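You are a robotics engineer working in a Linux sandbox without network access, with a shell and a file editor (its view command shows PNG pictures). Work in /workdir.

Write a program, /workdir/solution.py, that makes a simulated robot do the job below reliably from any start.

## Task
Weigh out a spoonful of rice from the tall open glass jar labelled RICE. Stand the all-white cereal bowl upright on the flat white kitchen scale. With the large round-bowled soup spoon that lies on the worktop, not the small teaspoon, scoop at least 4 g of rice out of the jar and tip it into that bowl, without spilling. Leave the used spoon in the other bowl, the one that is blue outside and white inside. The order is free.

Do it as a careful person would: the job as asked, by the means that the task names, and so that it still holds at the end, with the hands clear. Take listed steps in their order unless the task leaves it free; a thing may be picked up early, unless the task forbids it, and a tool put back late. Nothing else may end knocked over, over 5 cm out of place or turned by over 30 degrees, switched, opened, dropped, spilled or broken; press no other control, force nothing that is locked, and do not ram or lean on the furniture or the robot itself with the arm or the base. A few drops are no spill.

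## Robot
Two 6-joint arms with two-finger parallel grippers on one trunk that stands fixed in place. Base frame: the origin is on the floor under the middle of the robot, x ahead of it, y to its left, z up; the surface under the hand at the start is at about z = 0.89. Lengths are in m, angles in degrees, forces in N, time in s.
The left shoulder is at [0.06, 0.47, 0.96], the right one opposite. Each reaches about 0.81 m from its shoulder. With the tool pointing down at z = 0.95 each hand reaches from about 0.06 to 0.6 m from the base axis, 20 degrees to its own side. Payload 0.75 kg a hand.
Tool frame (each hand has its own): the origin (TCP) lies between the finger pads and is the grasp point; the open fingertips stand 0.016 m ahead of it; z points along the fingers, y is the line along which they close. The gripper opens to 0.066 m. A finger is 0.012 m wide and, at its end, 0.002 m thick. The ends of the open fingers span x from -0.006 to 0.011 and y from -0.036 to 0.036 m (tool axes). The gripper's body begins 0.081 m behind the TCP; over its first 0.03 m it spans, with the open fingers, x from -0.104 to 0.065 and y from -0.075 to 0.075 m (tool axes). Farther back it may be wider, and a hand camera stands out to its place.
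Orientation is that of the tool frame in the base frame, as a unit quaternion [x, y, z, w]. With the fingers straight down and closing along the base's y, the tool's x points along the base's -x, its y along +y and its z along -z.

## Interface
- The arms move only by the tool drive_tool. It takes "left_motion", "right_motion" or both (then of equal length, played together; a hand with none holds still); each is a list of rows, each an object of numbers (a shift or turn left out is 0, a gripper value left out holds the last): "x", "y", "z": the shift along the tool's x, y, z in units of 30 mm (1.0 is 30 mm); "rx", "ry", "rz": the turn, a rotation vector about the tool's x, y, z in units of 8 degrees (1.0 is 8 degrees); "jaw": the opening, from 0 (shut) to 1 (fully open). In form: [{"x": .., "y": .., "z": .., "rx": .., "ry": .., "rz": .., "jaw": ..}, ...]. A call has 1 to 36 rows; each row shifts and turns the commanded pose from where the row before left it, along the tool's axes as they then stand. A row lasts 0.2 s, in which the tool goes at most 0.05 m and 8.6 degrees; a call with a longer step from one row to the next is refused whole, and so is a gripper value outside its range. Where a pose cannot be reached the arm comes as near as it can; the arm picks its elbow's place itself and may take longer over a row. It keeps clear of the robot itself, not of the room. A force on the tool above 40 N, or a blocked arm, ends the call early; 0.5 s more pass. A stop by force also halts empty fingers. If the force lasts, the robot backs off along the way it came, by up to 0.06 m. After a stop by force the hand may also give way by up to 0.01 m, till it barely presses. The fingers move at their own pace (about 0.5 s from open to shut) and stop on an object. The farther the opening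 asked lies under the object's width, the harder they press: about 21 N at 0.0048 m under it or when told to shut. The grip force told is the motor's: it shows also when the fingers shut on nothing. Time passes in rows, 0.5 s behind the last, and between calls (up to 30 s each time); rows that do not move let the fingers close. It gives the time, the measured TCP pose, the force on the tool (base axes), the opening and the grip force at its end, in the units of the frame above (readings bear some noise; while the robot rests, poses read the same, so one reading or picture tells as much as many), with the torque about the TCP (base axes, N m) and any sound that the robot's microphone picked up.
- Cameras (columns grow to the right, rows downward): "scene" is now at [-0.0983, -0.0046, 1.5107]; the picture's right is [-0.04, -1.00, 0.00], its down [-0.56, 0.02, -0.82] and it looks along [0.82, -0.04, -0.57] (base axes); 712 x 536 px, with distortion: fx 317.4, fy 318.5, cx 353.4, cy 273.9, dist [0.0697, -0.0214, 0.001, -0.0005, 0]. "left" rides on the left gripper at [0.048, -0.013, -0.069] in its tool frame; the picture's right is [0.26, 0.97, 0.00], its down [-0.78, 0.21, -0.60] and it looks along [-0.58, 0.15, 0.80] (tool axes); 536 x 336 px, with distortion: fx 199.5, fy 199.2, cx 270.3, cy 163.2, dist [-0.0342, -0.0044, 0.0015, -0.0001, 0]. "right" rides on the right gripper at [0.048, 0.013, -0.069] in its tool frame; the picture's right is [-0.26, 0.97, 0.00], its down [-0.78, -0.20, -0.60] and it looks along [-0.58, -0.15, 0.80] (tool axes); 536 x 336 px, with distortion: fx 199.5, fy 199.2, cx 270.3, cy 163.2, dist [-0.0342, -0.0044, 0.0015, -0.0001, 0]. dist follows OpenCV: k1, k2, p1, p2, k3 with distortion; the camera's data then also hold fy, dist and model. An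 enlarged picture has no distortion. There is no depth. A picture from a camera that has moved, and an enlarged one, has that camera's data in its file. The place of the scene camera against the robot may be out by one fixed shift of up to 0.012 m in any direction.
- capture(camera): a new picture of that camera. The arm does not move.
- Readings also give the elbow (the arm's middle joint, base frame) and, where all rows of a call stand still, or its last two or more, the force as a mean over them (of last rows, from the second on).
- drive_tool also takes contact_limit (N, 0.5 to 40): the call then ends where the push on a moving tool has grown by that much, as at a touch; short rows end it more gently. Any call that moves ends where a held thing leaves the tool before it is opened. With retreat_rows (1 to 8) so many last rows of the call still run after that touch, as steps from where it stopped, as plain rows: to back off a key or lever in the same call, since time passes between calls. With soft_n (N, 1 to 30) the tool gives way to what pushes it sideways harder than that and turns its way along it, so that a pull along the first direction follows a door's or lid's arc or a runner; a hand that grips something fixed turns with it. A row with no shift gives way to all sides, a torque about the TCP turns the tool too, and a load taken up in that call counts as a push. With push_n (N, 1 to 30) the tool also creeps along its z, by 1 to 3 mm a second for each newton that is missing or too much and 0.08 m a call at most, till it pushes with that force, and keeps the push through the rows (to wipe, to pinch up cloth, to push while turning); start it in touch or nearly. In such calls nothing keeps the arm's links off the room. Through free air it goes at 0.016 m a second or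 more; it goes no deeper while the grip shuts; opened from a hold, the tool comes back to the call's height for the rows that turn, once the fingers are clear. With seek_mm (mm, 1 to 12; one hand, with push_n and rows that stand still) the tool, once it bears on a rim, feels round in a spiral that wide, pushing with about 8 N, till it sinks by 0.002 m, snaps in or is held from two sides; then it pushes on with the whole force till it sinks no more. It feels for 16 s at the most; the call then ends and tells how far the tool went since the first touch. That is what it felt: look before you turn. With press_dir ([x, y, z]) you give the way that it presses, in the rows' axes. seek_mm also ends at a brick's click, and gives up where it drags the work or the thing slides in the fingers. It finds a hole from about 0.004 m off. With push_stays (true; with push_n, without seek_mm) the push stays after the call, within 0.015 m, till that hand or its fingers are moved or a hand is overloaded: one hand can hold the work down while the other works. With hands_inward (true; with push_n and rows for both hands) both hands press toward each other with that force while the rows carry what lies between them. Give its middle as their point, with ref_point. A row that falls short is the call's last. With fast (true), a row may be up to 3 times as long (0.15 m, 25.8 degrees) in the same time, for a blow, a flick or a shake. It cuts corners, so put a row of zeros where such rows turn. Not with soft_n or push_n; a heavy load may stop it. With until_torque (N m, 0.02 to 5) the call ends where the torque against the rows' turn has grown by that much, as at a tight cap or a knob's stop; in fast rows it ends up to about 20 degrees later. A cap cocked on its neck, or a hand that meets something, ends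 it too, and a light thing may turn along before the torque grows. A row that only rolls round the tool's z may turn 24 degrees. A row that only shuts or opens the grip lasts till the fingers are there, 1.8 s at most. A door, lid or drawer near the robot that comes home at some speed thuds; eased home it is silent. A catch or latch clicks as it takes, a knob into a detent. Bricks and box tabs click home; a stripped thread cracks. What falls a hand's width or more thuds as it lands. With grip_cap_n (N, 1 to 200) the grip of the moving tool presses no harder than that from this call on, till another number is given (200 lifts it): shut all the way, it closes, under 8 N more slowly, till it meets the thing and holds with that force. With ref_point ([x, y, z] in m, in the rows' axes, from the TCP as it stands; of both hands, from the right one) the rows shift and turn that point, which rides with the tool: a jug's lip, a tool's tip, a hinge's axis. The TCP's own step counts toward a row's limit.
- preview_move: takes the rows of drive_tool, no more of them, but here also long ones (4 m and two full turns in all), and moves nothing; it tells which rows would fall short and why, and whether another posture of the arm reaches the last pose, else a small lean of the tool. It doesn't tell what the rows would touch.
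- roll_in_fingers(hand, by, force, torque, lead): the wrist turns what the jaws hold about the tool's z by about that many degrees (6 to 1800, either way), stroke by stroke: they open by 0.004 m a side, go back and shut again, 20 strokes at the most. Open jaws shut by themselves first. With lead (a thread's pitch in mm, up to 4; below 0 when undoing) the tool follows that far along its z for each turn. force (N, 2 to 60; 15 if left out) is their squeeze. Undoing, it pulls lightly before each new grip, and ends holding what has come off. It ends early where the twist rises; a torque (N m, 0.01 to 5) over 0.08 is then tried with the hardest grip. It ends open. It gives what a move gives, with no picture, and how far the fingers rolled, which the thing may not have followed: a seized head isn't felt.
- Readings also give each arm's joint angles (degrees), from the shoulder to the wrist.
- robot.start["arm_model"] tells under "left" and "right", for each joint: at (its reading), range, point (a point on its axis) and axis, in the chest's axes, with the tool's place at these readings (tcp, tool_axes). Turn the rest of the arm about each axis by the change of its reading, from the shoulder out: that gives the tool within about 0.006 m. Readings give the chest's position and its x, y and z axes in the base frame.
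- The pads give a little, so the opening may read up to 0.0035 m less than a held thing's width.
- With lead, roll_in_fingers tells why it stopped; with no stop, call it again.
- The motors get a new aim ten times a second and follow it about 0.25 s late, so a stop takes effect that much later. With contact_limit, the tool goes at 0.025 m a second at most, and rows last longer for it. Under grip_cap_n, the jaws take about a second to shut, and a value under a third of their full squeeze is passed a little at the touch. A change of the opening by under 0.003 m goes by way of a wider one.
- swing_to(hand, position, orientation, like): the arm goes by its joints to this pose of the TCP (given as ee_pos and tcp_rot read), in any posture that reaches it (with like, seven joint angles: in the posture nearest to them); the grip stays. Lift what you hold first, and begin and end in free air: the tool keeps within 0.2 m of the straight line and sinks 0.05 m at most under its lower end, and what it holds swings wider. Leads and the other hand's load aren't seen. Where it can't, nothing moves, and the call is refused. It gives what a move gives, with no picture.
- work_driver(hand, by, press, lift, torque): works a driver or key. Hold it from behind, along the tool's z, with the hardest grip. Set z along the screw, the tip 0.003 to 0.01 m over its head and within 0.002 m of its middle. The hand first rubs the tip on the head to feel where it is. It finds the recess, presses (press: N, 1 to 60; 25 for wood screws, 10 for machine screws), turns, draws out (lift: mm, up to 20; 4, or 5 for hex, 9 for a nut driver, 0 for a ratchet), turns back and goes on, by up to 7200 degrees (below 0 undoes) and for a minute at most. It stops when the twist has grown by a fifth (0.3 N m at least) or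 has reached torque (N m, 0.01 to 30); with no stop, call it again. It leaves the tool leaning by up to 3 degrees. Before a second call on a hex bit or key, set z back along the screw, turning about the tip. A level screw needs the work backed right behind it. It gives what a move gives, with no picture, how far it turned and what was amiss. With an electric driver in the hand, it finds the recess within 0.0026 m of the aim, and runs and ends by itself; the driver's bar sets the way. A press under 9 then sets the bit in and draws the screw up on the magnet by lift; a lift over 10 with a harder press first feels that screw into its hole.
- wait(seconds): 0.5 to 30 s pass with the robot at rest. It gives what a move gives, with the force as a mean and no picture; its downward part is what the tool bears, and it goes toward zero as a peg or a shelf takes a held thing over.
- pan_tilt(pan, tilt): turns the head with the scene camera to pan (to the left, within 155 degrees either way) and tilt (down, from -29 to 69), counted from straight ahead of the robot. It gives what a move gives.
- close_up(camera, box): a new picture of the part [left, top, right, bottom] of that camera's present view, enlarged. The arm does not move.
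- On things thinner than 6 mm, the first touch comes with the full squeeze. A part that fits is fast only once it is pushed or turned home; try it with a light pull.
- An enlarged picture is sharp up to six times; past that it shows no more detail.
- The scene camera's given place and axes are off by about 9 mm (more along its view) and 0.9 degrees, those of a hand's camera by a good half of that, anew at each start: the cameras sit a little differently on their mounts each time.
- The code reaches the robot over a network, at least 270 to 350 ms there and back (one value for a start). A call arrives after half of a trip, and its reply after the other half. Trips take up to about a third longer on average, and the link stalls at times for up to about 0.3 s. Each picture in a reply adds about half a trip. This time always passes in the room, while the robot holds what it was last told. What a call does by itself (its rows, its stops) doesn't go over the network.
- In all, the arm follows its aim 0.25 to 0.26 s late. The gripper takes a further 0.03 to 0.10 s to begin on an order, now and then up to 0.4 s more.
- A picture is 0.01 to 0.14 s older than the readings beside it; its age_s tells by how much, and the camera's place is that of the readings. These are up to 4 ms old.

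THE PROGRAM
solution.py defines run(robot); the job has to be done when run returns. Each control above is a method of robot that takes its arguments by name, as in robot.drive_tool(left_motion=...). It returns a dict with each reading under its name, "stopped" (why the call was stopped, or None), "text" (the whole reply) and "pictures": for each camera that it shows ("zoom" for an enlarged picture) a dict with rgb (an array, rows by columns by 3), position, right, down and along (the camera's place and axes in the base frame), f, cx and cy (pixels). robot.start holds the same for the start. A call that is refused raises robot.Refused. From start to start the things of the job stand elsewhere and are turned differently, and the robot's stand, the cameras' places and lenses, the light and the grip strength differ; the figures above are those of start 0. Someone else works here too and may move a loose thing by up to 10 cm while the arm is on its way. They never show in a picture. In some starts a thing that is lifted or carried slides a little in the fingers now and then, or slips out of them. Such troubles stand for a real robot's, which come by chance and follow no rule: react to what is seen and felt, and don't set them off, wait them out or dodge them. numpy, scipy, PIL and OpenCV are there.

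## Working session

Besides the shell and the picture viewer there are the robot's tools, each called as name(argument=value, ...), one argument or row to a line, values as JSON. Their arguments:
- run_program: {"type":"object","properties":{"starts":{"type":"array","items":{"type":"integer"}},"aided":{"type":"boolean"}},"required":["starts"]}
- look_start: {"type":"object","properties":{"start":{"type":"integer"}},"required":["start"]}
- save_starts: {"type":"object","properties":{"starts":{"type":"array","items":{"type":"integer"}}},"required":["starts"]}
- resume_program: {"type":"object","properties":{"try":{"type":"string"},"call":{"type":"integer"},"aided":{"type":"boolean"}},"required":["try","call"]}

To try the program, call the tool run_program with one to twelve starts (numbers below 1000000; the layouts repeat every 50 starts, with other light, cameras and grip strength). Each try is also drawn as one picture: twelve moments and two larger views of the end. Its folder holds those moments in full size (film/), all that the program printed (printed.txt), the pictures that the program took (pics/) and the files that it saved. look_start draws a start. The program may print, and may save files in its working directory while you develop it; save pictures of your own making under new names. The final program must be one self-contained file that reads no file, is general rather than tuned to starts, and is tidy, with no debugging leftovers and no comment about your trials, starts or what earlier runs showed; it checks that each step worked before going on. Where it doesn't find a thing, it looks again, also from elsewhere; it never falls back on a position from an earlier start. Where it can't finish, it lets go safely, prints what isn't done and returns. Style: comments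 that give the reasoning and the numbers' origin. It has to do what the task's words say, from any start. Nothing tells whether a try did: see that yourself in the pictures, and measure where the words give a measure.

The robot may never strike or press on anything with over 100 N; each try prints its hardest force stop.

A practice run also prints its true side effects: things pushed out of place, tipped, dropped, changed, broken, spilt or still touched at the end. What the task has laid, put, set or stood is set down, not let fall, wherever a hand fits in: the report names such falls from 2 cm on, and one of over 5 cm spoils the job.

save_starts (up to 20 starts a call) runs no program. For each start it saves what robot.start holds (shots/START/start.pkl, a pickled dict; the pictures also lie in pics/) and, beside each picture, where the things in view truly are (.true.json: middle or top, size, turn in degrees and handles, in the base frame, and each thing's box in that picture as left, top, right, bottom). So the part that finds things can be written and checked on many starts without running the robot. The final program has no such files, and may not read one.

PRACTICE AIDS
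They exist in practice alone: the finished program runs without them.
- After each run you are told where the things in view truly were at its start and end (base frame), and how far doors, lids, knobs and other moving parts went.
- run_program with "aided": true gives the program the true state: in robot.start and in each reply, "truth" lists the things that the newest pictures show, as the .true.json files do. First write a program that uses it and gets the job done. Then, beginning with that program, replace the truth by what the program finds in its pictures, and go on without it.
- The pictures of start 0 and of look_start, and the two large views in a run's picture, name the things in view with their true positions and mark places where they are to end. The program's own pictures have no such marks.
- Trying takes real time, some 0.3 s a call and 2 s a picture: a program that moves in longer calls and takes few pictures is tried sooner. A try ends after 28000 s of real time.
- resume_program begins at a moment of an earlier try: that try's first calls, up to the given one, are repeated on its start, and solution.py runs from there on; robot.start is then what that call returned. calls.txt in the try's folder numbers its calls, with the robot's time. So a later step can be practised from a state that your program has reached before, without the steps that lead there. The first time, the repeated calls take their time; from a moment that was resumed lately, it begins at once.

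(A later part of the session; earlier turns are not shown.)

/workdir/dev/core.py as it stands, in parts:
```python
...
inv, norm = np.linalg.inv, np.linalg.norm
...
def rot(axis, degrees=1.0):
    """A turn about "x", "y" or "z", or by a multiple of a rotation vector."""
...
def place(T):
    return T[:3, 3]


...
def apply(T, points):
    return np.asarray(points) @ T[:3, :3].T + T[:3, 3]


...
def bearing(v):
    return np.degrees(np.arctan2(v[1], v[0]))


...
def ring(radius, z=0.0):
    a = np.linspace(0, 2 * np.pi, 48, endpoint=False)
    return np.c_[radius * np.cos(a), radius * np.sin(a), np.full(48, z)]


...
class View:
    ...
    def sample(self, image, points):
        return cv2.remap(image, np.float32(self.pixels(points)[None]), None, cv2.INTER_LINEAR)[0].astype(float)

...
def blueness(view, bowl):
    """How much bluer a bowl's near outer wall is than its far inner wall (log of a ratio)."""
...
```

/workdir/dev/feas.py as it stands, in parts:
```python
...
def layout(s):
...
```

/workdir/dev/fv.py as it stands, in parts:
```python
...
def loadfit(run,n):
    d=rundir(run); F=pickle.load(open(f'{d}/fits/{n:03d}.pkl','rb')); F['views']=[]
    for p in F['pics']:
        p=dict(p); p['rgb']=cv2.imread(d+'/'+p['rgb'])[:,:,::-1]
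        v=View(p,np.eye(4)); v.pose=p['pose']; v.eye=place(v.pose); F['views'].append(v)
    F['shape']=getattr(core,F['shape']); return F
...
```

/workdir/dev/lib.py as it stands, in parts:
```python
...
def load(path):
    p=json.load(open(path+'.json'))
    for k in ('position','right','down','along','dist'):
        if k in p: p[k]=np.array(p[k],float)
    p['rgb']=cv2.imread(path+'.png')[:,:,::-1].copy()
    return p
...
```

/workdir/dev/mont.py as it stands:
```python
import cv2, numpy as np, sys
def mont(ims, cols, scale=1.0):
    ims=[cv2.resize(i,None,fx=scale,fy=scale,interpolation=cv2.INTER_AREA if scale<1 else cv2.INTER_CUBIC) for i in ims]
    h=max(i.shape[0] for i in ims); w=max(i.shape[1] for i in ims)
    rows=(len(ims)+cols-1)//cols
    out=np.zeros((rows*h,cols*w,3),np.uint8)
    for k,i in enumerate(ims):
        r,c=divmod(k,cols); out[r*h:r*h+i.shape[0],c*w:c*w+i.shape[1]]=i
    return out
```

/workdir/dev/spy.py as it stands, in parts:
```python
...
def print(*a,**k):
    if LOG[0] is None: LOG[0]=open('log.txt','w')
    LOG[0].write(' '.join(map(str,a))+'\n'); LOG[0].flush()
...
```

```bash
cd /workdir/dev; cat spy.py; echo ------; cat mock.py; echo -----; cat ed.py build.sh lg.sh lg2.sh; echo ----; cat fv.py; ls; ls /workdir; ls /workdir/runs 2>/dev/null | tail
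```

```text
"""dev wrapper: logs calls, fits and errors against the truth"""
import sys,os,pickle,time,traceback
import numpy as np, cv2
import core
from core import *
from tp import spoon_angles
np.set_printoptions(precision=1,suppress=True,linewidth=220)
LOG=[None]
def print(*a,**k):
    if LOG[0] is None: LOG[0]=open('log.txt','w')
    LOG[0].write(' '.join(map(str,a))+'\n'); LOG[0].flush()
def both(*a):
    import builtins; builtins.print(*a); print('>>',*a)
def true_poses(truth):
    out={'bowl':[],'jar':[],'scale':[],'spoon':[]}
    for t in truth:
        n=t['name']
        if n=='cereal bowl': out['bowl'].append(shift(t['centre'])@shift(0,0,.030))
        if n=='rice jar': out['jar'].append(shift(t['centre'])@shift(0,0,.0635))
        if n=='kitchen scale pan': out['scale'].append(shift(t['top'])@rot('z',t['yaw']+90))
        if n=='soup spoon':
            p,r=spoon_angles(t)
            out['spoon']+=[shift(t['centre'])@rot('z',t['yaw'])@rot('y',p)@rot('x',s*r)@shift(.064,0,.0045) for s in (1,-1)]
    return out
GROUP=dict(bowl_shape='bowl',ring_shape='jar',jar_shape='jar',scale_shape='scale',display_shape='scale',spoon_shape='spoon',held_spoon_shape='spoon')
class Spy:
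    def __init__(s,robot):
        s.r=robot; s.start=robot.start; s.Refused=robot.Refused; s.log=[]; s.truth=robot.start.get('truth',[]); s.n=0; s.t=0; s.last=robot.start
    def __getattr__(s,name):
        def f(**kw):
            s.n+=1
            try: r=getattr(s.r,name)(**kw)
            except s.Refused as e:
                print(f'  [{s.n}] {name} REFUSED {e}'); raise
            if 'truth' in r: s.truth=r['truth']
            s.t=r.get('t',s.t)
            for cam,p in (r.get('pictures') or {}).items(): p['cam']=kw.get('camera'); p['call']=s.n; p['truth']=r.get('truth')
            if 'left_ee_pos' in r: s.last=r
            who=[f.name for f in traceback.extract_stack() if f.filename.endswith('core.py')]
            s.log.append(dict(n=s.n,name=name,kw=kw,who=who,r={k:v for k,v in r.items() if k!='pictures'}))
            if name in('drive_tool','swing_to'):
                h=kw.get('hand') or ('left' if 'left_motion' in kw else 'right')
                print(f"  [{s.n}] t={s.t:.0f} {'/'.join(who[2:])} {h} {np.array(r[h+'_ee_pos'])*1000} q{np.round(np.delete(r[h+'_joint angles'],2))} F{np.array(r[h+'_ft_force'])} gap {r[h+'_finger_gap']*1000:.1f}",r['stopped'] or '', [l for l in r['text'].split('\n') if 'sound' in l.lower() or 'heard' in l.lower()] or '')
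            return r
        return f
def install(spy):
    os.makedirs('fits',exist_ok=True); real=core.fit; count=[0]
    def fit(views,shape,guess,spread,**kw):
        t=time.process_time(); res=real(views,shape,guess,spread,**kw); count[0]+=1
        who=[f.name for f in traceback.extract_stack() if f.filename.endswith('core.py')]
        name=shape.__name__; T=res[0][1]
        truth=sum([v.picture.get('truth') or [] for v in views],[])
        c=true_poses(truth).get(GROUP.get(name),[])
        G=min(c,key=lambda G:norm(place(G)-place(T))+1e-4*norm(turn_of(inv(G)@T))) if c else None
        err='' if G is None else f'err {(place(T)-place(G))*1000} rot {turn_of(inv(G)@T) if GROUP[name] in("spoon","scale") else np.degrees(T[:2,2])}'
        print(f"F{count[0]} {'/'.join(who[2:])} {name} {[v.picture.get('cam') for v in views]} sup {' '.join('%.2f'%r[0] for r in res[:4])} at {place(T)*1000} moved {(place(T)-place(guess))*1000} {err} {time.process_time()-t:.1f}s",flush=True)
        pics=[]
        for v in views:
            p=dict(v.picture); f=f"fits/p{p['call']:03d}.png"
            if not os.path.exists(f): cv2.imwrite(f,np.ascontiguousarray(p['rgb'][:,:,::-1]))
            p['rgb']=f; p['pose']=v.pose; pics.append(p)
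        pickle.dump(dict(pics=pics,shape=name,guess=guess,spread=spread,kw=kw,res=res,true=G,who=who),open(f'fits/{count[0]:03d}.pkl','wb'))
        return res
    core.fit=fit
    gr=core.grams_on
    def grams_on(*a):
        g=gr(*a); both('grams',g); return g
    core.grams_on=grams_on
    chk=core.Arm.check
    def check(arm,reply):
        spy.log[-1]['aim']=arm.aim.copy(); spy.log[-1]['side']=arm.side; return chk(arm,reply)
    core.Arm.check=check
def run(robot,body=None):
    spy=Spy(robot); install(spy); core.print=both
    try: (body or core.run)(spy)
    finally: pickle.dump(spy.log,open('log.pkl','wb'))
------
"""kinematic mock: checks planning logic for all layouts"""
import sys,pickle,json,time,traceback
import core
from core import *
from feas import layout
np.set_printoptions(precision=4,suppress=True,linewidth=200)
class Robot:
    class Refused(Exception): pass
    def __init__(s,n,jit=None):
        s.start=pickle.load(open(f'/workdir/shots/{n}/start.pkl','rb')); L=layout(n)
        s.T={'white bowl':shift(L['W'][:2],.951),'blue bowl':shift(L['B'][:2],.951),'jar':shift(L['jar'][:2],1.0325),'scale':shift(L['pan']),'spoon':shift(L['sp'][:2],.9035)@rot('z',L['yaw'])@shift(.064,0,0)}
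        if jit is not None: jit(s.T)
        s.mug=(L['pan'][0]+.232,L['pan'][1]+.64)
        s.arm={h:Arm(s,h) for h in('left','right')}; s.held={}; s.gap=dict(left=.066,right=.066); s.t=0; s.calls=0; s.pinches=0; s.minc=1; s.maxroll=0
    def reply(s):
        r={'stopped':None}; s.calls+=1
        for h,a in s.arm.items():
            r[h+'_ee_pos']=place(a.pose);r[h+'_tcp_rot']=Rotation.from_matrix(a.pose[:3,:3]).as_quat();r[h+'_finger_gap']=s.gap[h];r[h+'_finger_force']=25;r[h+'_joint angles']=np.insert(a.joints*a.signs,2,0)
        return r
    def setp(s,h,T,q):
        a=s.arm[h]; a.pose=T;a.joints=q
        if h in s.held: s.T[s.held[h][0]]=T@s.held[h][1]
        s.minc=min(s.minc,a.clearance([T],[(*s.T['jar'][:2,3],.045,1.048),(*s.mug,.04,.985)]) if apart(T@shift(0,0,0),s.T['jar'])>.125 else 1)
    def swing_to(s,hand,position,orientation,like):
        a=s.arm[hand]; q=np.delete(like,2)*a.signs
        for p in np.linspace(a.joints,q,10): s.setp(hand,a.tool_at(p),p)
        s.t+=2.5; return s.reply()
    def pan_tilt(s,**k): return s.reply()
    def drive_tool(s,push_n=None,press_dir=None,**k):
        (key,rows),=k.items(); h=key[:-7]; a=s.arm[h]; assert 1<=len(rows)<=36
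        for r in rows:
            d=np.array([r[c] for c in 'xyz'])*.03; w=np.array([r[c] for c in('rx','ry','rz')])*8
            assert norm(d)<=.05 and norm(w)<=8.6,(d,w)
            T=a.pose@shift(d)@rot(w); q=a.solve(T,a.joints[3],0); q=a.solve(T,None,0) if q is None else q; assert q is not None
            s.maxroll=max(s.maxroll,abs(q[3]-a.joints[3])); s.minp=min(getattr(s,'minp',99),abs(q[4])); s.setp(h,T,q)
            if 'jaw' in r:
                n='spoon' if h=='left' else 'white bowl'
                if r['jaw']==0: s.gap[h]=.008; s.pinches+=(h not in s.held); s.held.setdefault(h,(n,inv(T)@s.T[n]))
                else: s.gap[h]=.066*r['jaw']; s.held.pop(h,None)
        if push_n:
            dz=apply(a.pose,(.008,0,.016))[2]-.89 if h=='left' else s.T['white bowl'][2,3]-.969
            T=shift(0,0,-min(dz,.02))@a.pose; s.setp(h,T,a.solve(T,a.joints[3],0))
        s.t+=.2*len(rows)+1; return s.reply()
class MEyes(Eyes):
    def look(s,c):
        class V: eye=np.array([-.1,0,1.5])
        s.wide[c]=V; return V
    def search(s,name,camera):
        T=s.robot.T[name]; eye=np.array([-.1,0,1.5]); ray=place(T)-eye; z=TABLE+KINDS[name].height
        s.seen[name]=shift(eye+ray*(z-eye[2])/ray[2])@rot('z',bearing(T[:2,0])); return True
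    def clutter(s): return np.array([(*s.robot.mug,.05,.99)])
    def calibrate(s): s.calibrated=True
    def spoon_at(s,name,guess,spread,*a): return s.robot.T['spoon']
    def sees_spoon_near(s,g): return True
    def read_scale(s,*a): s.n=getattr(s,'n',-1)+1; return 254+6*s.n
core.Eyes=MEyes
Job.steer=lambda s,arm,shape,thing,*a,**k: thing
core.fit=lambda v,sh,g,*a,**k:[(.9,g)]
def one(n,jit=None):
    r=Robot(n,jit); j=Job(r); t=time.time(); info=[]
    bp=j.best_path; j.best_path=lambda *a,**k:(info.append(bp(*a,**k)),info[-1])[1]
    sp=core.scoop_path; sc=j.scoop; j.scoop=lambda:(sc(),info.append(j.steepest_scoop(j.hold)))
    pp=j.pinch_spoon; j.pinch_spoon=lambda g,p:(info.append(('lean',round(np.degrees(np.arcsin(g[0,2]))),int(g[1,1]))),pp(g,p))
    try: j.carry_on(); res='ok' if j.carry_on() else 'again'
    except Setback as e: res='FAIL '+str(e)+' '+str([f.name for f in traceback.extract_tb(e.__traceback__)][2:])
    print(n,res,'pinches',r.pinches-1,info,'t',int(r.t),'calls',r.calls,'minc',round(r.minc,3),'roll/row',int(r.maxroll),'minp',int(r.minp),'cpu',round(time.time()-t),flush=True)
if __name__=='__main__':
    for n in (map(int,sys.argv[1:]) if sys.argv[1:] else range(50)): one(n)
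-----
A,B,C,D,E,J=('/workdir/dev/src/'+n for n in('a_geom.py','b_things.py','c_vision.py','d_arm.py','e_eyes.py','f_job.py'))
def sub(fn,a,b):
    s=open(fn).read(); assert s.count(a)==1,(fn,s.count(a),a); open(fn,'w').write(s.replace(a,b))
def part(fn,a,z,b):
    """replace from a up to (not including) z"""
    s=open(fn).read(); assert s.count(a)==1,(fn,s.count(a),a); i=s.index(a); j=len(s) if z is None else s.index(z,i+1); open(fn,'w').write(s[:i]+b+s[j:])
cd /workdir/dev; python3 font.py > font.txt; cat src/*.py | sed -e '/@@FONT@@/{r font.txt' -e 'd}' > core.py
# lg.sh RUN START from to : compact log
f=$(ls -d /workdir/runs/$(printf %03d $1)_start$2)/log.txt
sed -E 's/\[ +/[/g; s/ +\]/]/g; s/  +/ /g; s/\.( |\])/\1/g; s/(stand_bowl_on_scale|take_spoon)\///; s/\/(glide\/)?drive//; s/\/travel\/swing/~/; s/_shape//; s/ [0-9.]+s$//; s/ at \[[^]]*\]//; s/ (left|right) \[/ [/; s/sup ([0-9.]+)( [0-9.]+)*/\1/; s/([0-9][0-9])\.[0-9]/\1/g' $f | sed -n "${3:-1},${4:-999}p" | cut -c1-170
# lg2.sh RUN START regex [max]
sh /workdir/dev/lg.sh $1 $2 | sed -E 's/(weigh_out_rice|choose_grip|survey|post_second_eye|must_see_hold|find_white_bowl)\///g; s/see_hold\/spoon_at/see/; s/\[.scene., .right.\]/SR/; s/\[.(s|r|l)[a-z]+.\]/\1/' | grep -E "$3" | head -${4:-60} | cut -c1-150
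----
"""python3 fv.py RUN fitnos [cols] [width]: draws logged fits"""
import sys,glob,pickle,core
from core import *
from mont import mont
def rundir(run):
    r,_,s=str(run).partition("_"); return glob.glob(f"/workdir/runs/{int(r):03d}_*{s}")[0]
def loadfit(run,n):
    d=rundir(run); F=pickle.load(open(f'{d}/fits/{n:03d}.pkl','rb')); F['views']=[]
    for p in F['pics']:
        p=dict(p); p['rgb']=cv2.imread(d+'/'+p['rgb'])[:,:,::-1]
        v=View(p,np.eye(4)); v.pose=p['pose']; v.eye=place(v.pose); F['views'].append(v)
    F['shape']=getattr(core,F['shape']); return F
def draw(view,shape,Ts,W=480,crop=True,colours=((255,255,0),(255,0,0),(0,255,0),(0,255,255)),text=''):
    uv=[view.pixels(apply(T,shape(apply(inv(T),view.eye))[:,:3])) for T in Ts]
    h,w=view.rgb.shape[:2]; lo,size=np.zeros(2),np.array([w,w*.75])
    if crop:
        a=np.clip(uv[0],0,(w,h)); s=max(np.ptp(a[:,0]),np.ptp(a[:,1])/.75,60)*1.35; size=np.array([s,s*.75]); lo=(a.min(0)+a.max(0))/2-size/2
    k=W/size[0]; im=cv2.warpAffine(view.rgb,np.array([[k,0,-lo[0]*k],[0,k,-lo[1]*k]]),(W,int(W*.75)),flags=cv2.INTER_CUBIC)
    for pts,c in zip(uv,colours):
        for u,v in (pts-lo)*k:
            if abs(u)<1e4 and abs(v)<1e4: cv2.circle(im,(int(u*16),int(v*16)),16,c,-1,cv2.LINE_AA,4)
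    cv2.putText(im,text,(4,14),0,.5,(0,255,255),1); return im
def show(ims,cols=4,name='a'): cv2.imwrite(f'/workdir/out/{name}.png',np.ascontiguousarray(mont(ims,cols)[:,:,::-1]))
if __name__=='__main__':
    ims=[]
    for n in eval(sys.argv[2]):
        F=loadfit(sys.argv[1],n)
        for v in F['views']: ims.append(draw(v,F['shape'],[F['res'][0][1]],int(sys.argv[4]) if len(sys.argv)>4 else 400,crop=len(sys.argv)<6,text=f"F{n} {F['res'][0][0]:.2f}"))
    show(ims,int(sys.argv[3]) if len(sys.argv)>3 else 4)
__pycache__
build.sh
core.py
d1.py
d2.py
d3.py
d4.py
d5.py
e1.py
ed.py
exp.py
f2.py
feas.py
font.py
font.txt
fr.py
fv.py
gr.py
lg.sh
lg2.sh
lib.py
mo.py
mock.py
mont.py
pics.py
queue
s1.py
s2.py
sp.py
spy.py
src
st.py
t1.py
t2.py
t3.py
t4.py
t5.py
t6.py
tp.py
vars.py
vis.py
dev
out
pics
runs
shots
solution.py
start0
022_start106
023_start106
024_start106
025_start106
026_start100
026_start104
026_start114
026_start127
026_start139
026_start148
```

```bash
cd /workdir/dev; sh lg2.sh 26 127 '.' 400 | tail -95; ls /workdir/runs/026_start127 /workdir/runs/026_start127/film
```

```text
F62 weigh/read_scale display s 0.95 moved [-4.6 -0.6 4.3] err [2.8 2.4 4.3] rot [0 0 0.2]
>> grams 254
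F63 find/search spoon s 0.70 moved [-66 -10 0] err [7.7 6.5 0] rot [0 0 0]
F64 find/search spoon s 0.89 moved [-4.4 -3.9 7] err [3.3 2.6 7] rot [-0.8 -1.5 -1.1]
 [129] t=234 set_jaw [271 -602 1194] q[-43 -25 90 14 101 -38] F[3.4 -1.9 0.1] gap 66 
 [130] t=236 post_second_eye~ [392 -216 1202] q[10 -4 98 79 80 73] F[-2.9 -2.1 1.9] gap 66 
F65 calibrate ring s 0.90 moved [-15 -5.9 15] err [-8.7 -1.8 15] rot [1.5 0.9]
F66 calibrate bowl s 0.89 moved [-2.6 -0.2 2.6] err [5 2.7 2.6] rot [-0.7 -0.9]
F67 calibrate bowl s 0.82 moved [-15 -5.3 11] err [-2.9 1.9 11] rot [-0 -0.5]
F68 calibrate ring r 0.90 moved [-17 -8.1 -14] err [-10 -4 -14] rot [-0.2 2.3]
F69 calibrate bowl r 0.71 moved [-15 -3.1 -12] err [-7.6 -0.2 -12] rot [-0.3 2]
F70 calibrate bowl r 0.40 moved [-25 -11 -15] err [-12 -4.4 -15] rot [1.3 3.1]
 [139] t=249 pinch_spoon/set_jaw [270 600 1197] q[-43 -26 90 14 101 -38] F[0.2 -2.8 -0.2] gap 65 
 [140] t=251 pinch_spoon~ [320 351 962] q[13 -33 151 40 26 -54] F[13 -1.6 3.5] gap 65 
F71 pinch_spoon/steer spoon l 0.52 moved [30 -30 -8.9] err [40 -24 -8.9] rot [-4 -1.5 0.3]
>> Setback: the spoon is no longer where it was
 [142] t=255 set_jaw [319 351 962] q[13 -33 151 42 25 -55] F[8.1 -5.8 0.4] gap 40 
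 [143] t=258 rise [293 368 1030] q[8 -46 143 29 46 -42] F[2.7 -2.7 -10] gap 40 
 [144] t=260 park~ [273 -602 1191] q[-42 -25 90 14 101 -38] F[2.3 0.3 -7.3] gap 66 
 [145] t=262 park~ [269 598 1195] q[-42 -26 91 14 100 -38] F[-4.6 -6.9 -14] gap 40 
F72 find/search scale s 0.64 moved [-99 28 0] err [5.8 4.3 0] rot [0 0 0.8]
F73 find/search scale s 0.86 moved [-2.9 -1.5 5.4] err [2.9 2.8 5.4] rot [0.3 -0.9 0.5]
F74 find/search jar s 0.65 moved [-129 168 0] err [5.2 3.6 0] rot [0 0]
F75 find/search jar s 0.84 moved [-9.6 -3.7 11] err [-4.4 -0.1 11] rot [-0.2 1.4]
F76 find/search bowl s 0.64 moved [114 249 0] err [12 10 0] rot [0 0]
F77 find/search bowl s 0.83 moved [-14 -8.5 11] err [-2.3 1.9 11] rot [-0.2 -0.2]
F78 find/search bowl s 0.63 moved [114 249 0] err [12 10 0] rot [0 0]
F79 find/search bowl s 0.89 moved [-19 -1.9 19] err [6.8 2.9 1] rot [-0.7 -1.1]
F80 weigh/read_scale display s 0.95 moved [-4.8 -0.6 4.5] err [2.6 2.4 4.5] rot [0 0 0.2]
>> grams 254
F81 find/search spoon s 0.70 moved [-66 -10 0] err [7.7 6.3 0] rot [0 0 -0.1]
F82 find/search spoon s 0.89 moved [-5.5 -4.3 8.1] err [2.2 2 8.1] rot [-1 -0.9 -0.4]
 [160] t=285 set_jaw [271 -602 1195] q[-43 -25 90 14 101 -38] F[3.2 -1.6 0.7] gap 66 
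 [161] t=288 post_second_eye~ [391 -216 1203] q[10 -4 98 79 80 73] F[-0.3 -1.4 3.1] gap 66 
F83 calibrate ring s 0.91 moved [-13 -5.2 13] err [-6.8 -1.2 13] rot [1.3 0.9]
F84 calibrate bowl s 0.90 moved [-2.8 -0.3 2.7] err [4.9 2.7 2.7] rot [-0.5 -0.6]
F85 calibrate bowl s 0.83 moved [-14 -5.1 11] err [-2.4 2 11] rot [-0.2 0.1]
F86 calibrate ring r 0.92 moved [-17 -7.8 -14] err [-10 -3.9 -14] rot [-0.4 2.2]
F87 calibrate bowl r 0.72 moved [-14 -5.5 -10] err [-7.1 -2.5 -10] rot [-0.3 2.6]
F88 calibrate bowl r 0.38 moved [-25 -14 -13] err [-12 -7.4 -13] rot [1.3 3.1]
 [170] t=302 pinch_spoon/set_jaw [269 600 1197] q[-42 -26 90 13 101 -38] F[-1.1 2.4 0.9] gap 66 
 [171] t=304 pinch_spoon~ [319 351 962] q[14 -34 151 39 25 -52] F[13 -1.1 3.5] gap 66 
F89 pinch_spoon/steer spoon l 0.55 moved [23 -24 -5.6] err [32 -18 -5.6] rot [-5.1 -0.4 0]
 [173] t=309 pinch_spoon [339 325 935] q[21 -23 151 52 13 -61] F[-11 7.2 -0.3] gap 40 
 [174] t=310 pinch_spoon/reach [341 323 919] q[21 -19 152 83 10 -93] F[3.2 -0.8 2.6] gap 40 
 [175] t=313 pinch_spoon/press_down [343 323 911] q[21 -17 154 106 10 -115] F[-1.3 2.6 7.1] gap 40 
 [176] t=316 pinch_spoon/press_down [344 323 911] q[21 -17 154 107 10 -117] F[-4.6 0.6 8.8] gap 40 
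 [177] t=318 pinch_spoon/grip/set_jaw [340 318 910] q[22 -17 154 105 10 -114] F[-6.4 -3.4 5.2] gap 5.6 
 [178] t=320 pinch_spoon [341 322 930] q[21 -22 151 64 11 -73] F[-2.4 -4.8 -8] gap 5.5 
 [179] t=321 glide [342 323 964] q[21 -27 147 36 18 -45] F[0.5 -3.7 -11] gap 5.5 
 [180] t=323 scoop/carry~ [325 330 1065] q[21 -46 147 35 18 -44] F[6.7 -4.8 1.1] gap 5.5 
 [181] t=324 scoop/carry~ [247 269 1165] q[47 -43 118 0 58 -0] F[-3.1 6.5 -12] gap 5.5 
 [182] t=326 scoop/carry~ [267 245 1116] q[47 -33 117 -0 58 0] F[-7.4 4 -8.9] gap 5.5 
F90 scoop/see ring SR 0.89 moved [-0.2 -0.4 0] err [-4.1 3.4 0] rot [0 0]
F91 scoop/see held_spoon SR 0.54 moved [-26 22 5.4] err [-3.8 -1.6 1.5] rot [-3.5 -1.2 0]
 [185] t=331 scoop/reach [305 213 1122] q[44 -6 86 5 91 2] F[-11 8.9 -12] gap 5.5 
F92 scoop/see ring SR 0.85 moved [0.2 -0 0] err [-3.9 3.4 0] rot [0 0]
F93 scoop/see held_spoon SR 0.64 moved [-0.3 5.1 -1.6] err [-4.2 3.5 -0.9] rot [-6.9 -0.9 -1]
 [188] t=335 scoop/reach [305 207 1122] q[44 -5 84 5 92 3] F[-9.7 11 -11] gap 5.5 
 [189] t=337 scoop [313 200 1093] q[45 8 74 4 107 6] F[-12 12 -12] gap 5.5 
F94 scoop/see ring SR 0.84 moved [-0.2 0.1 0] err [-4.1 3.5 0] rot [0 0]
F95 scoop/see held_spoon SR 0.63 moved [-0.2 0.3 -1.5] err [-3.6 3.4 0.5] rot [-1.3 -2.4 -1.3]
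 [192] t=347 scoop [297 218 1097] q[43 -23 112 8 59 -2] F[8.3 -10 7.8] gap 5.7 
 [193] t=348 scoop [297 222 1115] q[42 -25 111 8 58 -3] F[-1.2 -0.6 -8] gap 5.5 
 [194] t=352 pour/carry [312 59 1116] q[69 7 78 -29 71 63] F[-4.5 16 -10] gap 5.6 
F96 pour/see bowl SR 0.75 moved [-0.2 0.3 0] err [-2.9 5.9 0] rot [0 0]
F97 pour/see held_spoon SR 0.33 moved [-6.8 11 -6] err [-6.2 11 -1.9] rot [7.9 6.7 13]
F98 pour/see/<genexpr> held_spoon s 0.36 moved [-29 -6.9 -17] err [-28 -6.6 -12] rot [13 -5.2 -8]
F99 pour/see/<genexpr> held_spoon r 0.47 moved [-2.3 -16 6.3] err [-1.6 -15 8.6] rot [-6.4 0.8 3.3]
 [197] t=364 pour [317 49 1021] q[78 40 57 -57 107 18] F[-5.5 25 -5.7] gap 5.7 
 [198] t=366 pour [317 47 1021] q[80 43 61 -71 108 2] F[1 -5.3 5.3] gap 5.7 
 [199] t=372 pour [316 59 1112] q[68 7 78 -27 71 62] F[-6.1 13 -10] gap 5.5 
 [200] t=375 pour/park/carry~ [359 542 1159] q[-18 -30 106 8 69 -2] F[11 1.1 7.5] gap 5.5 
F100 weigh/read_scale display s 0.95 moved [-6.8 2.2 -4.1] err [0.6 5.2 -4.1] rot [0 0 0.2]
>> grams 259
 [203] t=379 lay_spoon_in_blue_bowl/carry~ [542 269 1030] q[21 23 65 5 78 2] F[-21 9 -10] gap 5.5 
F101 lay_spoon_in_blue_bowl/see bowl SR 0.57 moved [-0.5 0.1 0] err [-3.3 6.9 0] rot [0 0]
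F102 lay_spoon_in_blue_bowl/see held_spoon SR 0.44 moved [-4.1 11 -2.6] err [-3.7 5.7 2.2] rot [-2.5 -4.1 -6.5]
F103 lay_spoon_in_blue_bowl/see/<genexpr> held_spoon s 0.53 moved [15 -43 -15] err [15 -48 -10] rot [-17 -5.9 -8.3]
F104 lay_spoon_in_blue_bowl/see/<genexpr> held_spoon r 0.51 moved [-2.4 31 -0.8] err [-3.1 26 4] rot [-22 -7.4 -1.8]
 [206] t=387 lay_spoon_in_blue_bowl [537 311 970] q[16 20 82 8 64 -6] F[6.6 -2.4 6.3] gap 5.5 
 [207] t=388 lay_spoon_in_blue_bowl/reach [537 312 969] q[16 20 82 6 63 -5] F[6 -1 5.8] gap 5.5 
 [208] t=390 lay_spoon_in_blue_bowl/release/set_jaw [537 311 968] q[16 20 82 6 63 -5] F[1.9 -0.1 1.7] gap 26 
 [209] t=393 lay_spoon_in_blue_bowl/rise [529 315 1014] q[16 18 75 6 75 -4] F[-2.3 0.3 -9.2] gap 26 
 [210] t=395 park~ [273 -602 1191] q[-42 -25 90 14 101 -38] F[2.6 -0.5 -7.1] gap 66 
 [211] t=398 park~ [274 603 1196] q[-42 -24 89 13 101 -38] F[9.3 6.1 10] gap 26 
F105 find/search scale s 0.64 moved [-99 28 0] err [5.7 4.1 0] rot [0 0 0.7]
F106 find/search scale s 0.86 moved [-2.3 -1.3 4.7] err [3.4 2.8 4.7] rot [0.1 -0.9 0.5]
F107 find/search jar s 0.58 moved [-129 167 0] err [4.7 4.2 0] rot [0 0]
F108 find/search jar s 0.82 moved [-8 -3.2 9.4] err [-3.3 0.9 9.4] rot [-0.2 1.4]
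F109 find/search bowl s 0.63 moved [-65 23 0] err [26 4.8 -18] rot [0 0]
F110 find/search bowl s 0.81 moved [-17 -7.9 14] err [-5.9 0.4 14] rot [1.1 -0.8]
F111 find/search bowl s 0.62 moved [-65 23 0] err [26 4.8 -18] rot [0 0]
F112 find/search bowl s 0.89 moved [-20 -2.1 19] err [6.5 2.8 1] rot [-0.6 -1.4]
F113 spoon_is_in_blue_bowl/sees_spoon_near spoon s 0.64 moved [-3.2 16 -16] err [24 14 -8] rot [-0.6 -1.9 -0.8]
/workdir/runs/026_start127:
calls.txt
film
film.png
fits
log.pkl
log.txt
pics
printed.txt
solution.py

/workdir/runs/026_start127/film:
00_0s.png
01_41s.png
02_78s.png
03_111s.png
04_154s.png
05_185s.png
06_228s.png
07_271s.png
08_288s.png
09_339s.png
10_399s.png
11_413s.png
```

```bash
cd /workdir/dev; sh lg2.sh 26 127 'scale|Setback|>>' 400 | head -30; cat /workdir/runs/026_start127/printed.txt | head -30; python3 -c "
from feas import layout
print(layout(27))
import pickle
L=pickle.load(open('/workdir/runs/026_start127/log.pkl','rb'))
last=None
for e in L:
    for t in e['r'].get('truth',[]) or []:
        if t['name']=='kitchen scale pan':
            if last!=t['top']: print(e['n'],t['top']); last=t['top']
"
```

```text
F1 find/search scale s 0.73 moved [-95 -16 0] err [6.4 3.8 0] rot [0 0 0.2]
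F2 find/search scale s 0.95 moved [-3.6 -1 5.3] err [2.8 2.8 5.3] rot [0.5 -0.7 0.1]
>> Setback: the right hand lost its hold
F11 find/search scale s 0.64 moved [-99 27 0] err [6 3.8 0] rot [0 0 0.6]
F12 find/search scale s 0.84 moved [-3 -0.9 4.8] err [3 3 4.8] rot [0.4 -0.6 0.5]
F21 search scale s 0.65 moved [-99 28 0] err [5.8 4 0] rot [0 0 0.6]
F22 search scale s 0.80 moved [-2.5 -1.4 5.5] err [3.2 2.7 5.5] rot [-0.1 -1.3 0.5]
F23 stand_bowl_on_scale bowl r 0.33 moved [12 2.9 -11] err [9.7 5.9 -13] rot [-1.3 -17]
F26 weigh/read_scale display s 0.95 moved [-4.6 -0.9 3.8]
>> grams 254
>> Setback: the spoon is no longer where it was
F36 find/search scale s 0.65 moved [-99 28 0] err [5.7 4.2 0] rot [0 0 0.7]
F37 find/search scale s 0.86 moved [-3.2 -1.7 5.7] err [2.5 2.5 5.7] rot [-0.1 -0.6 0.4]
F44 weigh/read_scale display s 0.95 moved [-4.4 -0.6 4.3] err [2.8 2.2 4.3] rot [0 0 0.1]
>> grams 254
>> Setback: the spoon is no longer where it was
F54 find/search scale s 0.65 moved [-99 28 0] err [5.9 4.4 0] rot [0 0 0.9]
F55 find/search scale s 0.86 moved [-2.4 -1.7 4.7] err [3.4 2.8 4.7] rot [0.2 -0.9 0.6]
F62 weigh/read_scale display s 0.95 moved [-4.6 -0.6 4.3] err [2.8 2.4 4.3] rot [0 0 0.2]
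>> grams 254
>> Setback: the spoon is no longer where it was
F72 find/search scale s 0.64 moved [-99 28 0] err [5.8 4.3 0] rot [0 0 0.8]
F73 find/search scale s 0.86 moved [-2.9 -1.5 5.4] err [2.9 2.8 5.4] rot [0.3 -0.9 0.5]
F80 weigh/read_scale display s 0.95 moved [-4.8 -0.6 4.5] err [2.6 2.4 4.5] rot [0 0 0.2]
>> grams 254
F100 weigh/read_scale display s 0.95 moved [-6.8 2.2 -4.1] err [0.6 5.2 -4.1] rot [0 0 0.2]
>> grams 259
F105 find/search scale s 0.64 moved [-99 28 0] err [5.7 4.1 0] rot [0 0 0.7]
F106 find/search scale s 0.86 moved [-2.3 -1.3 4.7] err [3.4 2.8 4.7] rot [0.1 -0.9 0.5]
Setback: the right hand lost its hold
grams 254
Setback: the spoon is no longer where it was
grams 254
Setback: the spoon is no longer where it was
grams 254
Setback: the spoon is no longer where it was
grams 254
grams 259
{'W': array([ 0.391, -0.382,  0.921]), 'B': array([0.582, 0.239, 0.921]), 'jar': array([0.345, 0.165, 0.969]), 'pan': array([ 0.378, -0.02 ,  0.908]), 'sp': array([0.343, 0.32 , 0.899]), 'yaw': -35.0}
1 [0.378, -0.02, 0.908]
20 [0.375, 0.024, 0.908]
```

```bash
cd /workdir/dev; sh lg2.sh 26 139 'pinch_spoon|Setback|put_spoon' 80; grep -n -i "force\|stop" /workdir/runs/026_start139/printed.txt | head
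```

```text
 [41] t=75 turn_spoon/pinch_spoon/set_jaw [270 601 1196] q[-43 -25 90 14 101 -38] F[0.9 0.5 1.6] gap 66 
 [42] t=77 turn_spoon/pinch_spoon~ [401 394 962] q[8 13 94 7 92 20] F[-1.3 0.9 3.6] gap 66 
F19 turn_spoon/pinch_spoon/steer spoon l 0.71 moved [3.4 4.1 12] err [0.6 -2 12] rot [-1.7 -1.5 0.3]
 [44] t=82 turn_spoon/pinch_spoon [404 396 933] q[8 16 96 7 87 21] F[2.3 -1.6 6.2] gap 40 
 [45] t=83 turn_spoon/pinch_spoon/reach [405 395 913] q[8 17 98 8 83 20] F[3 -1 5.5] gap 40 
 [46] t=86 turn_spoon/pinch_spoon/press_down [406 394 906] q[8 18 99 8 82 20] F[1.3 -0.2 6.6] gap 39 
 [47] t=89 turn_spoon/pinch_spoon/press_down [406 394 906] q[8 18 99 8 82 20] F[3.5 -0.7 9.5] gap 39 
 [48] t=91 turn_spoon/pinch_spoon/grip/set_jaw [405 398 906] q[7 18 99 8 82 20] F[-2 3.2 8.1] gap 6.2 
 [49] t=92 turn_spoon/pinch_spoon [406 397 925] q[8 17 97 8 86 20] F[2.3 1 -10] gap 6.2 
 [51] t=99 turn_spoon/put_spoon_down/press_down [404 414 916] q[13 15 100 -7 82 -19] F[8.3 -1.5 2.5] gap 6.2 
 [52] t=102 turn_spoon/put_spoon_down/press_down [405 414 906] q[13 16 102 -8 79 -19] F[2.5 -1.4 9.1] gap 6.2 
 [53] t=104 turn_spoon/put_spoon_down/press_down [405 414 906] q[13 16 102 -8 79 -19] F[2.4 -0.8 7.6] gap 6.2 
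 [54] t=107 turn_spoon/put_spoon_down/release/set_jaw [406 416 906] q[13 16 102 -8 79 -18] F[2.7 0.1 0.9] gap 39 
 [55] t=109 turn_spoon/put_spoon_down [404 413 943] q[13 14 97 -7 88 -19] F[1 0.3 -8.7] gap 39 
 [70] t=133 pinch_spoon/set_jaw [272 602 1193] q[-42 -25 90 13 101 -38] F[-0.4 2.5 1.4] gap 66 
 [71] t=136 pinch_spoon~ [367 437 967] q[-16 -22 143 56 43 -90] F[-1.2 1.9 8.2] gap 66 
F28 pinch_spoon/steer spoon l 0.50 moved [24 -6.2 -5.4] err [20 -12 -5.4] rot [-1.4 -2.8 0.2]
 [73] t=140 pinch_spoon [389 426 936] q[-10 -15 144 67 34 -98] F[-0.4 2.3 6.9] gap 40 
 [74] t=142 pinch_spoon/reach [391 427 919] q[-10 -11 145 73 32 -105] F[0.2 3.7 7] gap 40 
 [75] t=144 pinch_spoon/press_down [391 426 908] q[-10 -9 146 79 31 -111] F[-6.6 2.1 7.7] gap 40 
 [76] t=147 pinch_spoon/press_down [391 426 908] q[-10 -9 146 79 31 -112] F[-7.1 1.9 11] gap 40 
 [77] t=149 pinch_spoon/grip/set_jaw [390 423 907] q[-10 -9 146 80 32 -113] F[0.9 0.3 0.4] gap 17 stopped in row 1 (left hand): the force on the tool 
>> Setback: the left arm was stopped: stopped in row 1 (left hand): the force on the tool passed its limit at 40 N (the readings are from after the st
 [106] t=195 pinch_spoon/set_jaw [271 601 1195] q[-42 -25 90 14 101 -38] F[4.9 3.1 7.5] gap 65 
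 [107] t=197 pinch_spoon~ [360 429 967] q[-13 -25 145 56 40 -86] F[-0.2 2.4 6.4] gap 65 
F46 pinch_spoon/steer spoon l 0.43 moved [53 -21 -20] err [46 -28 -20] rot [-10 -4.8 -1]
>> Setback: the spoon is no longer where it was
 [137] t=248 pinch_spoon/set_jaw [269 600 1198] q[-43 -26 90 14 101 -38] F[-0.7 -1.7 -0.8] gap 65 
 [138] t=250 pinch_spoon~ [361 429 967] q[-13 -24 144 56 40 -87] F[0 2.5 6.5] gap 65 
F64 pinch_spoon/steer spoon l 0.45 moved [56 -23 -22] err [50 -30 -23] rot [-10 -5.2 -0.8]
>> Setback: the spoon is no longer where it was
 [168] t=299 pinch_spoon/set_jaw [269 599 1197] q[-42 -26 90 14 101 -38] F[-3 -3.5 -6.1] gap 65 
 [169] t=302 pinch_spoon~ [361 429 967] q[-13 -25 145 56 40 -86] F[-0.2 2.9 7.7] gap 65 
F82 pinch_spoon/steer spoon l 0.43 moved [63 -27 -24] err [56 -34 -25] rot [-10 -5 -0.7]
>> Setback: the spoon is no longer where it was
 [199] t=353 pinch_spoon/set_jaw [269 600 1198] q[-43 -26 90 14 101 -38] F[-0.6 -3.2 -0.5] gap 65 
 [200] t=355 pinch_spoon~ [361 429 967] q[-13 -25 145 56 40 -86] F[0.7 3 5.8] gap 65 
F100 pinch_spoon/steer spoon l 0.46 moved [-4 12 6.1] err [-10 5 5.4] rot [-10 -3.5 -0.1]
 [202] t=359 pinch_spoon [357 440 936] q[-16 -20 149 65 38 -100] F[-0.5 -0.1 7] gap 39 
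 [203] t=361 pinch_spoon/reach [356 440 918] q[-16 -17 151 71 36 -108] F[-0.8 2 7.2] gap 39 
 [204] t=364 pinch_spoon/press_down [357 439 908] q[-16 -15 152 76 35 -114] F[-3.7 3.1 11] gap 39 
 [205] t=366 pinch_spoon/press_down [357 439 908] q[-16 -15 152 76 35 -113] F[-6.3 1.7 8.9] gap 39 
 [206] t=368 pinch_spoon/grip/set_jaw [356 437 908] q[-16 -15 152 76 35 -112] F[-9 -1.4 7.8] gap 9.2 
 [207] t=370 pinch_spoon [356 439 929] q[-16 -19 149 66 38 -101] F[3.3 -0.2 -10] gap 9.2 
2:Setback: the left arm was stopped: stopped in row 1 (left hand): the force on the tool passed its limit at 40 N (the readings are from after the stop); the commanded pose is now the measured one
```

```bash
cd /workdir/dev; sh lg2.sh 26 100 '^F|Setback' 45
```

```text
F1 find/search scale s 0.74 moved [-50 -163 0] err [1.7 7 0] rot [0 0 -0]
F2 find/search scale s 0.91 moved [-5.2 1.4 6.6] err [-3.5 8.4 6.6] rot [0.3 0 0.1]
F3 find/search jar s 0.54 moved [-69 22 0] err [2.2 8.7 0] rot [0 0]
F4 find/search jar s 0.80 moved [-12 -1.2 11] err [-10 7.5 11] rot [-0.4 -1.3]
F5 find/search bowl s 0.67 moved [47 -331 0] err [3.2 5.6 0] rot [0 0]
F6 find/search bowl s 0.66 moved [44 -334 0] err [0.1 3 0] rot [0 0]
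F7 find/search bowl s 0.67 moved [47 -329 0] err [3.8 7.9 0] rot [0 0]
F8 find/search bowl s 0.68 moved [47 -331 0] err [3.3 5.4 0] rot [0 0]
F9 find/search bowl l 0.33 moved [58 107 0] err [-54 72 0] rot [0 0]
F10 find/search bowl l 0.66 moved [121 -3.5 0] err [8 -38 0] rot [0 0]
F11 find/search bowl l 0.84 moved [-20 20 19] err [-12 -17 19] rot [-3.1 -1.8]
F12 find/search bowl s 0.68 moved [47 -331 0] err [3.1 5.4 0] rot [0 0]
F13 find/search bowl s 0.78 moved [-9.7 4.5 8.9] err [-6.6 9.9 8.9] rot [1.4 -0.8]
F14 steer bowl r 0.65 moved [-10 -4.9 -10] err [-6.3 -0.5 -10] rot [2.9 0.6]
F15 steer bowl r 0.58 moved [0.6 0.6 0.3] err [-5.6 0.1 -9.9] rot [1 1]
F16 search scale s 0.59 moved [-50 -162 0] err [1.5 7.3 0] rot [0 0 0.1]
F17 search scale s 0.77 moved [-7.1 1.8 7.9] err [-5.6 9.1 7.9] rot [0.5 0.6 0.1]
F18 stand_bowl_on_scale bowl r 0.56 moved [-3 -0.3 2.4] err [-3.9 -5.8 -8.2] rot [-1.1 0.4]
F19 find/search bowl s 0.61 moved [-29 -161 0] err [22 2.4 -18] rot [0 0]
F20 find/search bowl s 0.81 moved [-18 3.8 18] err [3.6 6.2 0.1] rot [-0.3 0.4]
F21 weigh/read_scale display s 0.94 moved [-5.3 0.6 6.9] err [-3.7 7.5 6.9] rot [0 0 -0.4]
F22 find/search spoon s 0.69 moved [74 -103 0] err [4.3 10 0] rot [0 0 -1]
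F23 find/search spoon s 0.79 moved [-15 -5.9 15] err [-11 4.4 15] rot [-1.3 -1.7 -0.6]
F24 turn_spoon/pinch_spoon/steer spoon l 0.73 moved [-0 -14 -1.1] err [5.3 -5.2 -1.1] rot [2.1 -6.1 -1.6]
F25 find/search spoon s 0.61 moved [83 -85 0] err [2.2 5.9 -0.7] rot [17 1.1 -2.1]
F26 find/search spoon s 0.70 moved [-0.3 -0.7 0.6] err [1.9 5.2 -0.1] rot [18 -0.6 -2.8]
F27 calibrate ring s 0.81 moved [-14 -0.7 13] err [-11 7.4 13] rot [0.6 -0.5]
F28 calibrate bowl s 0.82 moved [0.8 -0.1 -1] err [4.5 6.1 -1] rot [-0.5 0.4]
F29 calibrate bowl s 0.10 moved [24 21 -2.7] err [36 -20 -2.7] rot [-1.5 2]
F30 calibrate ring r 0.89 moved [-18 -14 1.9] err [-15 -6.2 1.9] rot [0.4 0.5]
F31 calibrate bowl r 0.75 moved [-11 -3.1 -1.3] err [-7.9 3.1 -1.3] rot [0.5 0.8]
F32 calibrate bowl r 0.66 moved [-29 51 -1.5] err [-17 9 -1.5] rot [-0.6 1.2]
>> Setback: the two cameras don't both see the jar and the bowls
F33 find/search scale s 0.60 moved [-50 -162 0] err [1.6 7.6 0] rot [0 0 0.5]
F34 find/search scale s 0.87 moved [-5.6 0.9 7] err [-4 8.5 7] rot [0.2 -0.1 -0]
F35 find/search jar s 0.53 moved [-71 23 0] err [0.1 9.5 0] rot [0 0]
F36 find/search jar s 0.79 moved [-8.7 -2 10] err [-8.6 7.5 10] rot [0 -1.4]
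F37 find/search bowl s 0.62 moved [119 44 0] err [6.4 9.6 0] rot [0 0]
F38 find/search bowl s 0.59 moved [-32 -165 0] err [19 -1.9 -18] rot [0 0]
F39 find/search bowl s 0.60 moved [119 47 0] err [6.4 12 0] rot [0 0]
F40 find/search bowl s 0.61 moved [119 45 0] err [6.5 10 0] rot [0 0]
F41 find/search bowl l 0.39 moved [289 411 0] err [176 376 0] rot [0 0]
F42 find/search bowl l 0.73 moved [17 -30 -28] err [-23 13 -28] rot [2.7 -4.2]
F43 find/search bowl s 0.62 moved [119 45 0] err [6.8 10 0] rot [0 0]
F44 find/search bowl s 0.76 moved [-9.2 -2.6 7.2] err [-2.4 7.9 7.2] rot [1.2 -0.3]
```

```bash
cd /workdir/dev; cat > bl.py <<'EOF'
import pickle,glob,core
from core import *
from fv import loadfit
from feas import layout
np.set_printoptions(precision=2,suppress=True,linewidth=200)
def blue2(view,bowl,q=75,half=8,z=-0.012):
    facing = bowl @ rot("z", bearing(apply(inv(bowl), view.eye)))
    near = np.roll(ring(0.0625, z), half, axis=0)[:2*half+1]
    outside, inside = (view.sample(view.rgb, apply(facing, near * side)) + 3 for side in ((1, 1, 1), (-0.95, 0.95, 1)))
    return np.percentile(np.log(outside[:,2]/outside[:,0]),q)-np.median(np.log(inside[:,2]/inside[:,0]))
rows=[]
for f in sorted(glob.glob('/workdir/runs/02[016]_*/fits/*.pkl')):
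    F=pickle.load(open(f,'rb'))
    if F['shape']!='bowl_shape' or len(F['pics'])!=1 or F['true'] is None: continue
    if not('search' in F['who'] or 'calibrate' in F['who']): continue
    run=f.split('/')[3]; r,s=run.split('_start'); n=int(f[-7:-4])
    F=loadfit(f'{r}_{s}',n); v=F['views'][0]; L=layout(int(s)%50)
    for sup,T in F['res'][:3]:
        if sup<.45: continue
        ray=place(T)-v.eye; P=v.eye+ray*(0.951-v.eye[2])/ray[2]
        isblue=norm(P[:2]-L['B'][:2])<.06
        rows.append((isblue,blueness(v,T),blue2(v,T),blue2(v,T,85),int(s),n,v.picture['cam']=='scene'))
R=np.array(rows,float)
for b in (0,1):
    X=R[R[:,0]==b]; print(b,len(X),'\n',np.percentile(X[:,1:4],[0,2,10,50,90,98,100],axis=0).T)
    print(X[np.argsort(X[:,2]*(1 if b else -1))[:5]])
EOF
python3 bl.py
```

```text
0 515 
 [[-0.09 -0.08 -0.07 -0.04  0.01  0.63  0.65]
 [-0.07 -0.07 -0.06 -0.02  0.04  0.64  0.66]
 [-0.07 -0.06 -0.05 -0.02  0.05  0.65  0.67]]
[[  0.     0.64   0.66   0.67 103.    61.     0.  ]
 [  0.     0.64   0.65   0.66 103.    36.     0.  ]
 [  0.     0.64   0.65   0.66 103.    36.     0.  ]
 [  0.     0.65   0.65   0.66 103.    61.     0.  ]
 [  0.     0.65   0.65   0.65 103.    61.     0.  ]]
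1 407 
 [[-0.02 -0.    0.14  0.51  0.58  0.62  0.64]
 [ 0.21  0.25  0.29  0.57  0.61  0.63  0.65]
 [ 0.24  0.32  0.36  0.59  0.63  0.64  0.67]]
[[  1.     0.19   0.21   0.24 148.    44.     1.  ]
 [  1.     0.21   0.22   0.31 148.     7.     1.  ]
 [  1.     0.18   0.22   0.3  148.    43.     1.  ]
 [  1.     0.3    0.23   0.33 148.     5.     1.  ]
 [  1.     0.15   0.23   0.33 100.    74.     1.  ]]
```

```bash
cd /workdir/dev; python3 fv.py 26_148 "[7,44,43,5]" 4 380; cp /workdir/out/a.png /workdir/out/b.png; python3 fv.py 26_100 "[37,44,74,13]" 4 380; python3 -c "
import cv2,numpy as np
cv2.imwrite('/workdir/out/a.png',np.vstack([cv2.imread('/workdir/out/b.png'),cv2.imread('/workdir/out/a.png')]))"
```

```text
(no output)
```

View /workdir/out/a.png

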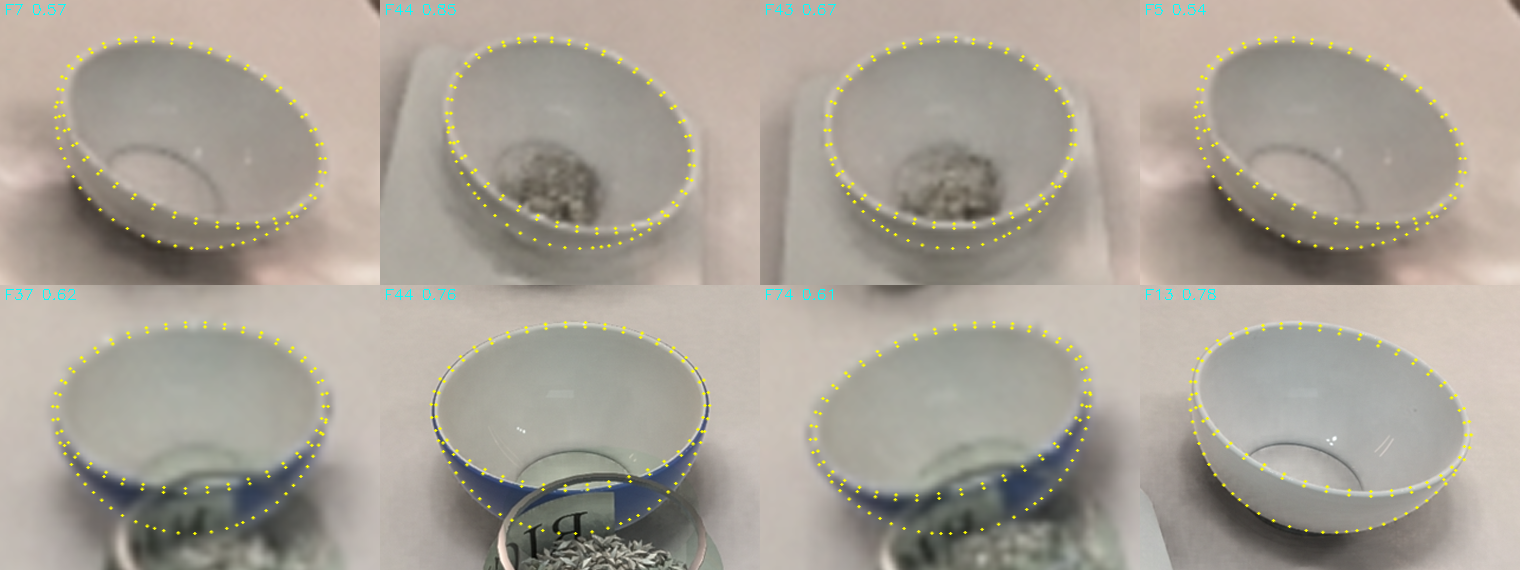

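```bash
cd /workdir/dev; grep -h "pinch_spoon/grip\|take_spoon/grip" /workdir/runs/0[12]*/log.txt | sed -E 's/.*t=[0-9]+ ([a-z_\/]+).*gap ([0-9.]+).*/\1 \2/' | sort | uniq -c | sort -k2,2 -k3,3n | awk '{print $1,$2,$3}' | sed 's/\/grip\/set_jaw\/drive//' | tr '\n' ';'; echo; python3 - <<'EOF'
import json,glob
for n in (0,1,2,3):
    t=json.load(open(glob.glob(f'/workdir/shots/{n}/pics/*scene*.true.json')[0]))
    t=t if isinstance(t,list) else t.get('things',t)
    print(n,[(x['name'],x.get('centre',x.get('top'))) for x in t if 'spoon' in x['name'] or 'mug' in x['name']])
EOF
```

```text
1 choose_grip/turn_spoon/pinch_spoon 4.3;1 choose_grip/turn_spoon/pinch_spoon 6.2;1 choose_grip/turn_spoon/pinch_spoon 6.9;1 pinch_spoon 5.6;1 pinch_spoon 7.0;1 pinch_spoon 7.1;1 pinch_spoon 8.2;1 pinch_spoon 8.5;2 pinch_spoon 8.7;2 pinch_spoon 8.9;1 pinch_spoon 9.0;1 pinch_spoon 9.2;1 pinch_spoon 17.7;1 take_spoon/pinch_spoon 8.0;
0 [('soup spoon', [0.484, 0.216, 0.899]), ('mug', [0.66, 0.452, 0.937]), ('teaspoon', [0.57, 0.7, 0.897])]
1 [('soup spoon', [0.498, 0.373, 0.899])]
2 [('soup spoon', [0.381, 0.382, 0.899])]
3 [('soup spoon', [0.48, 0.35, 0.899])]
```

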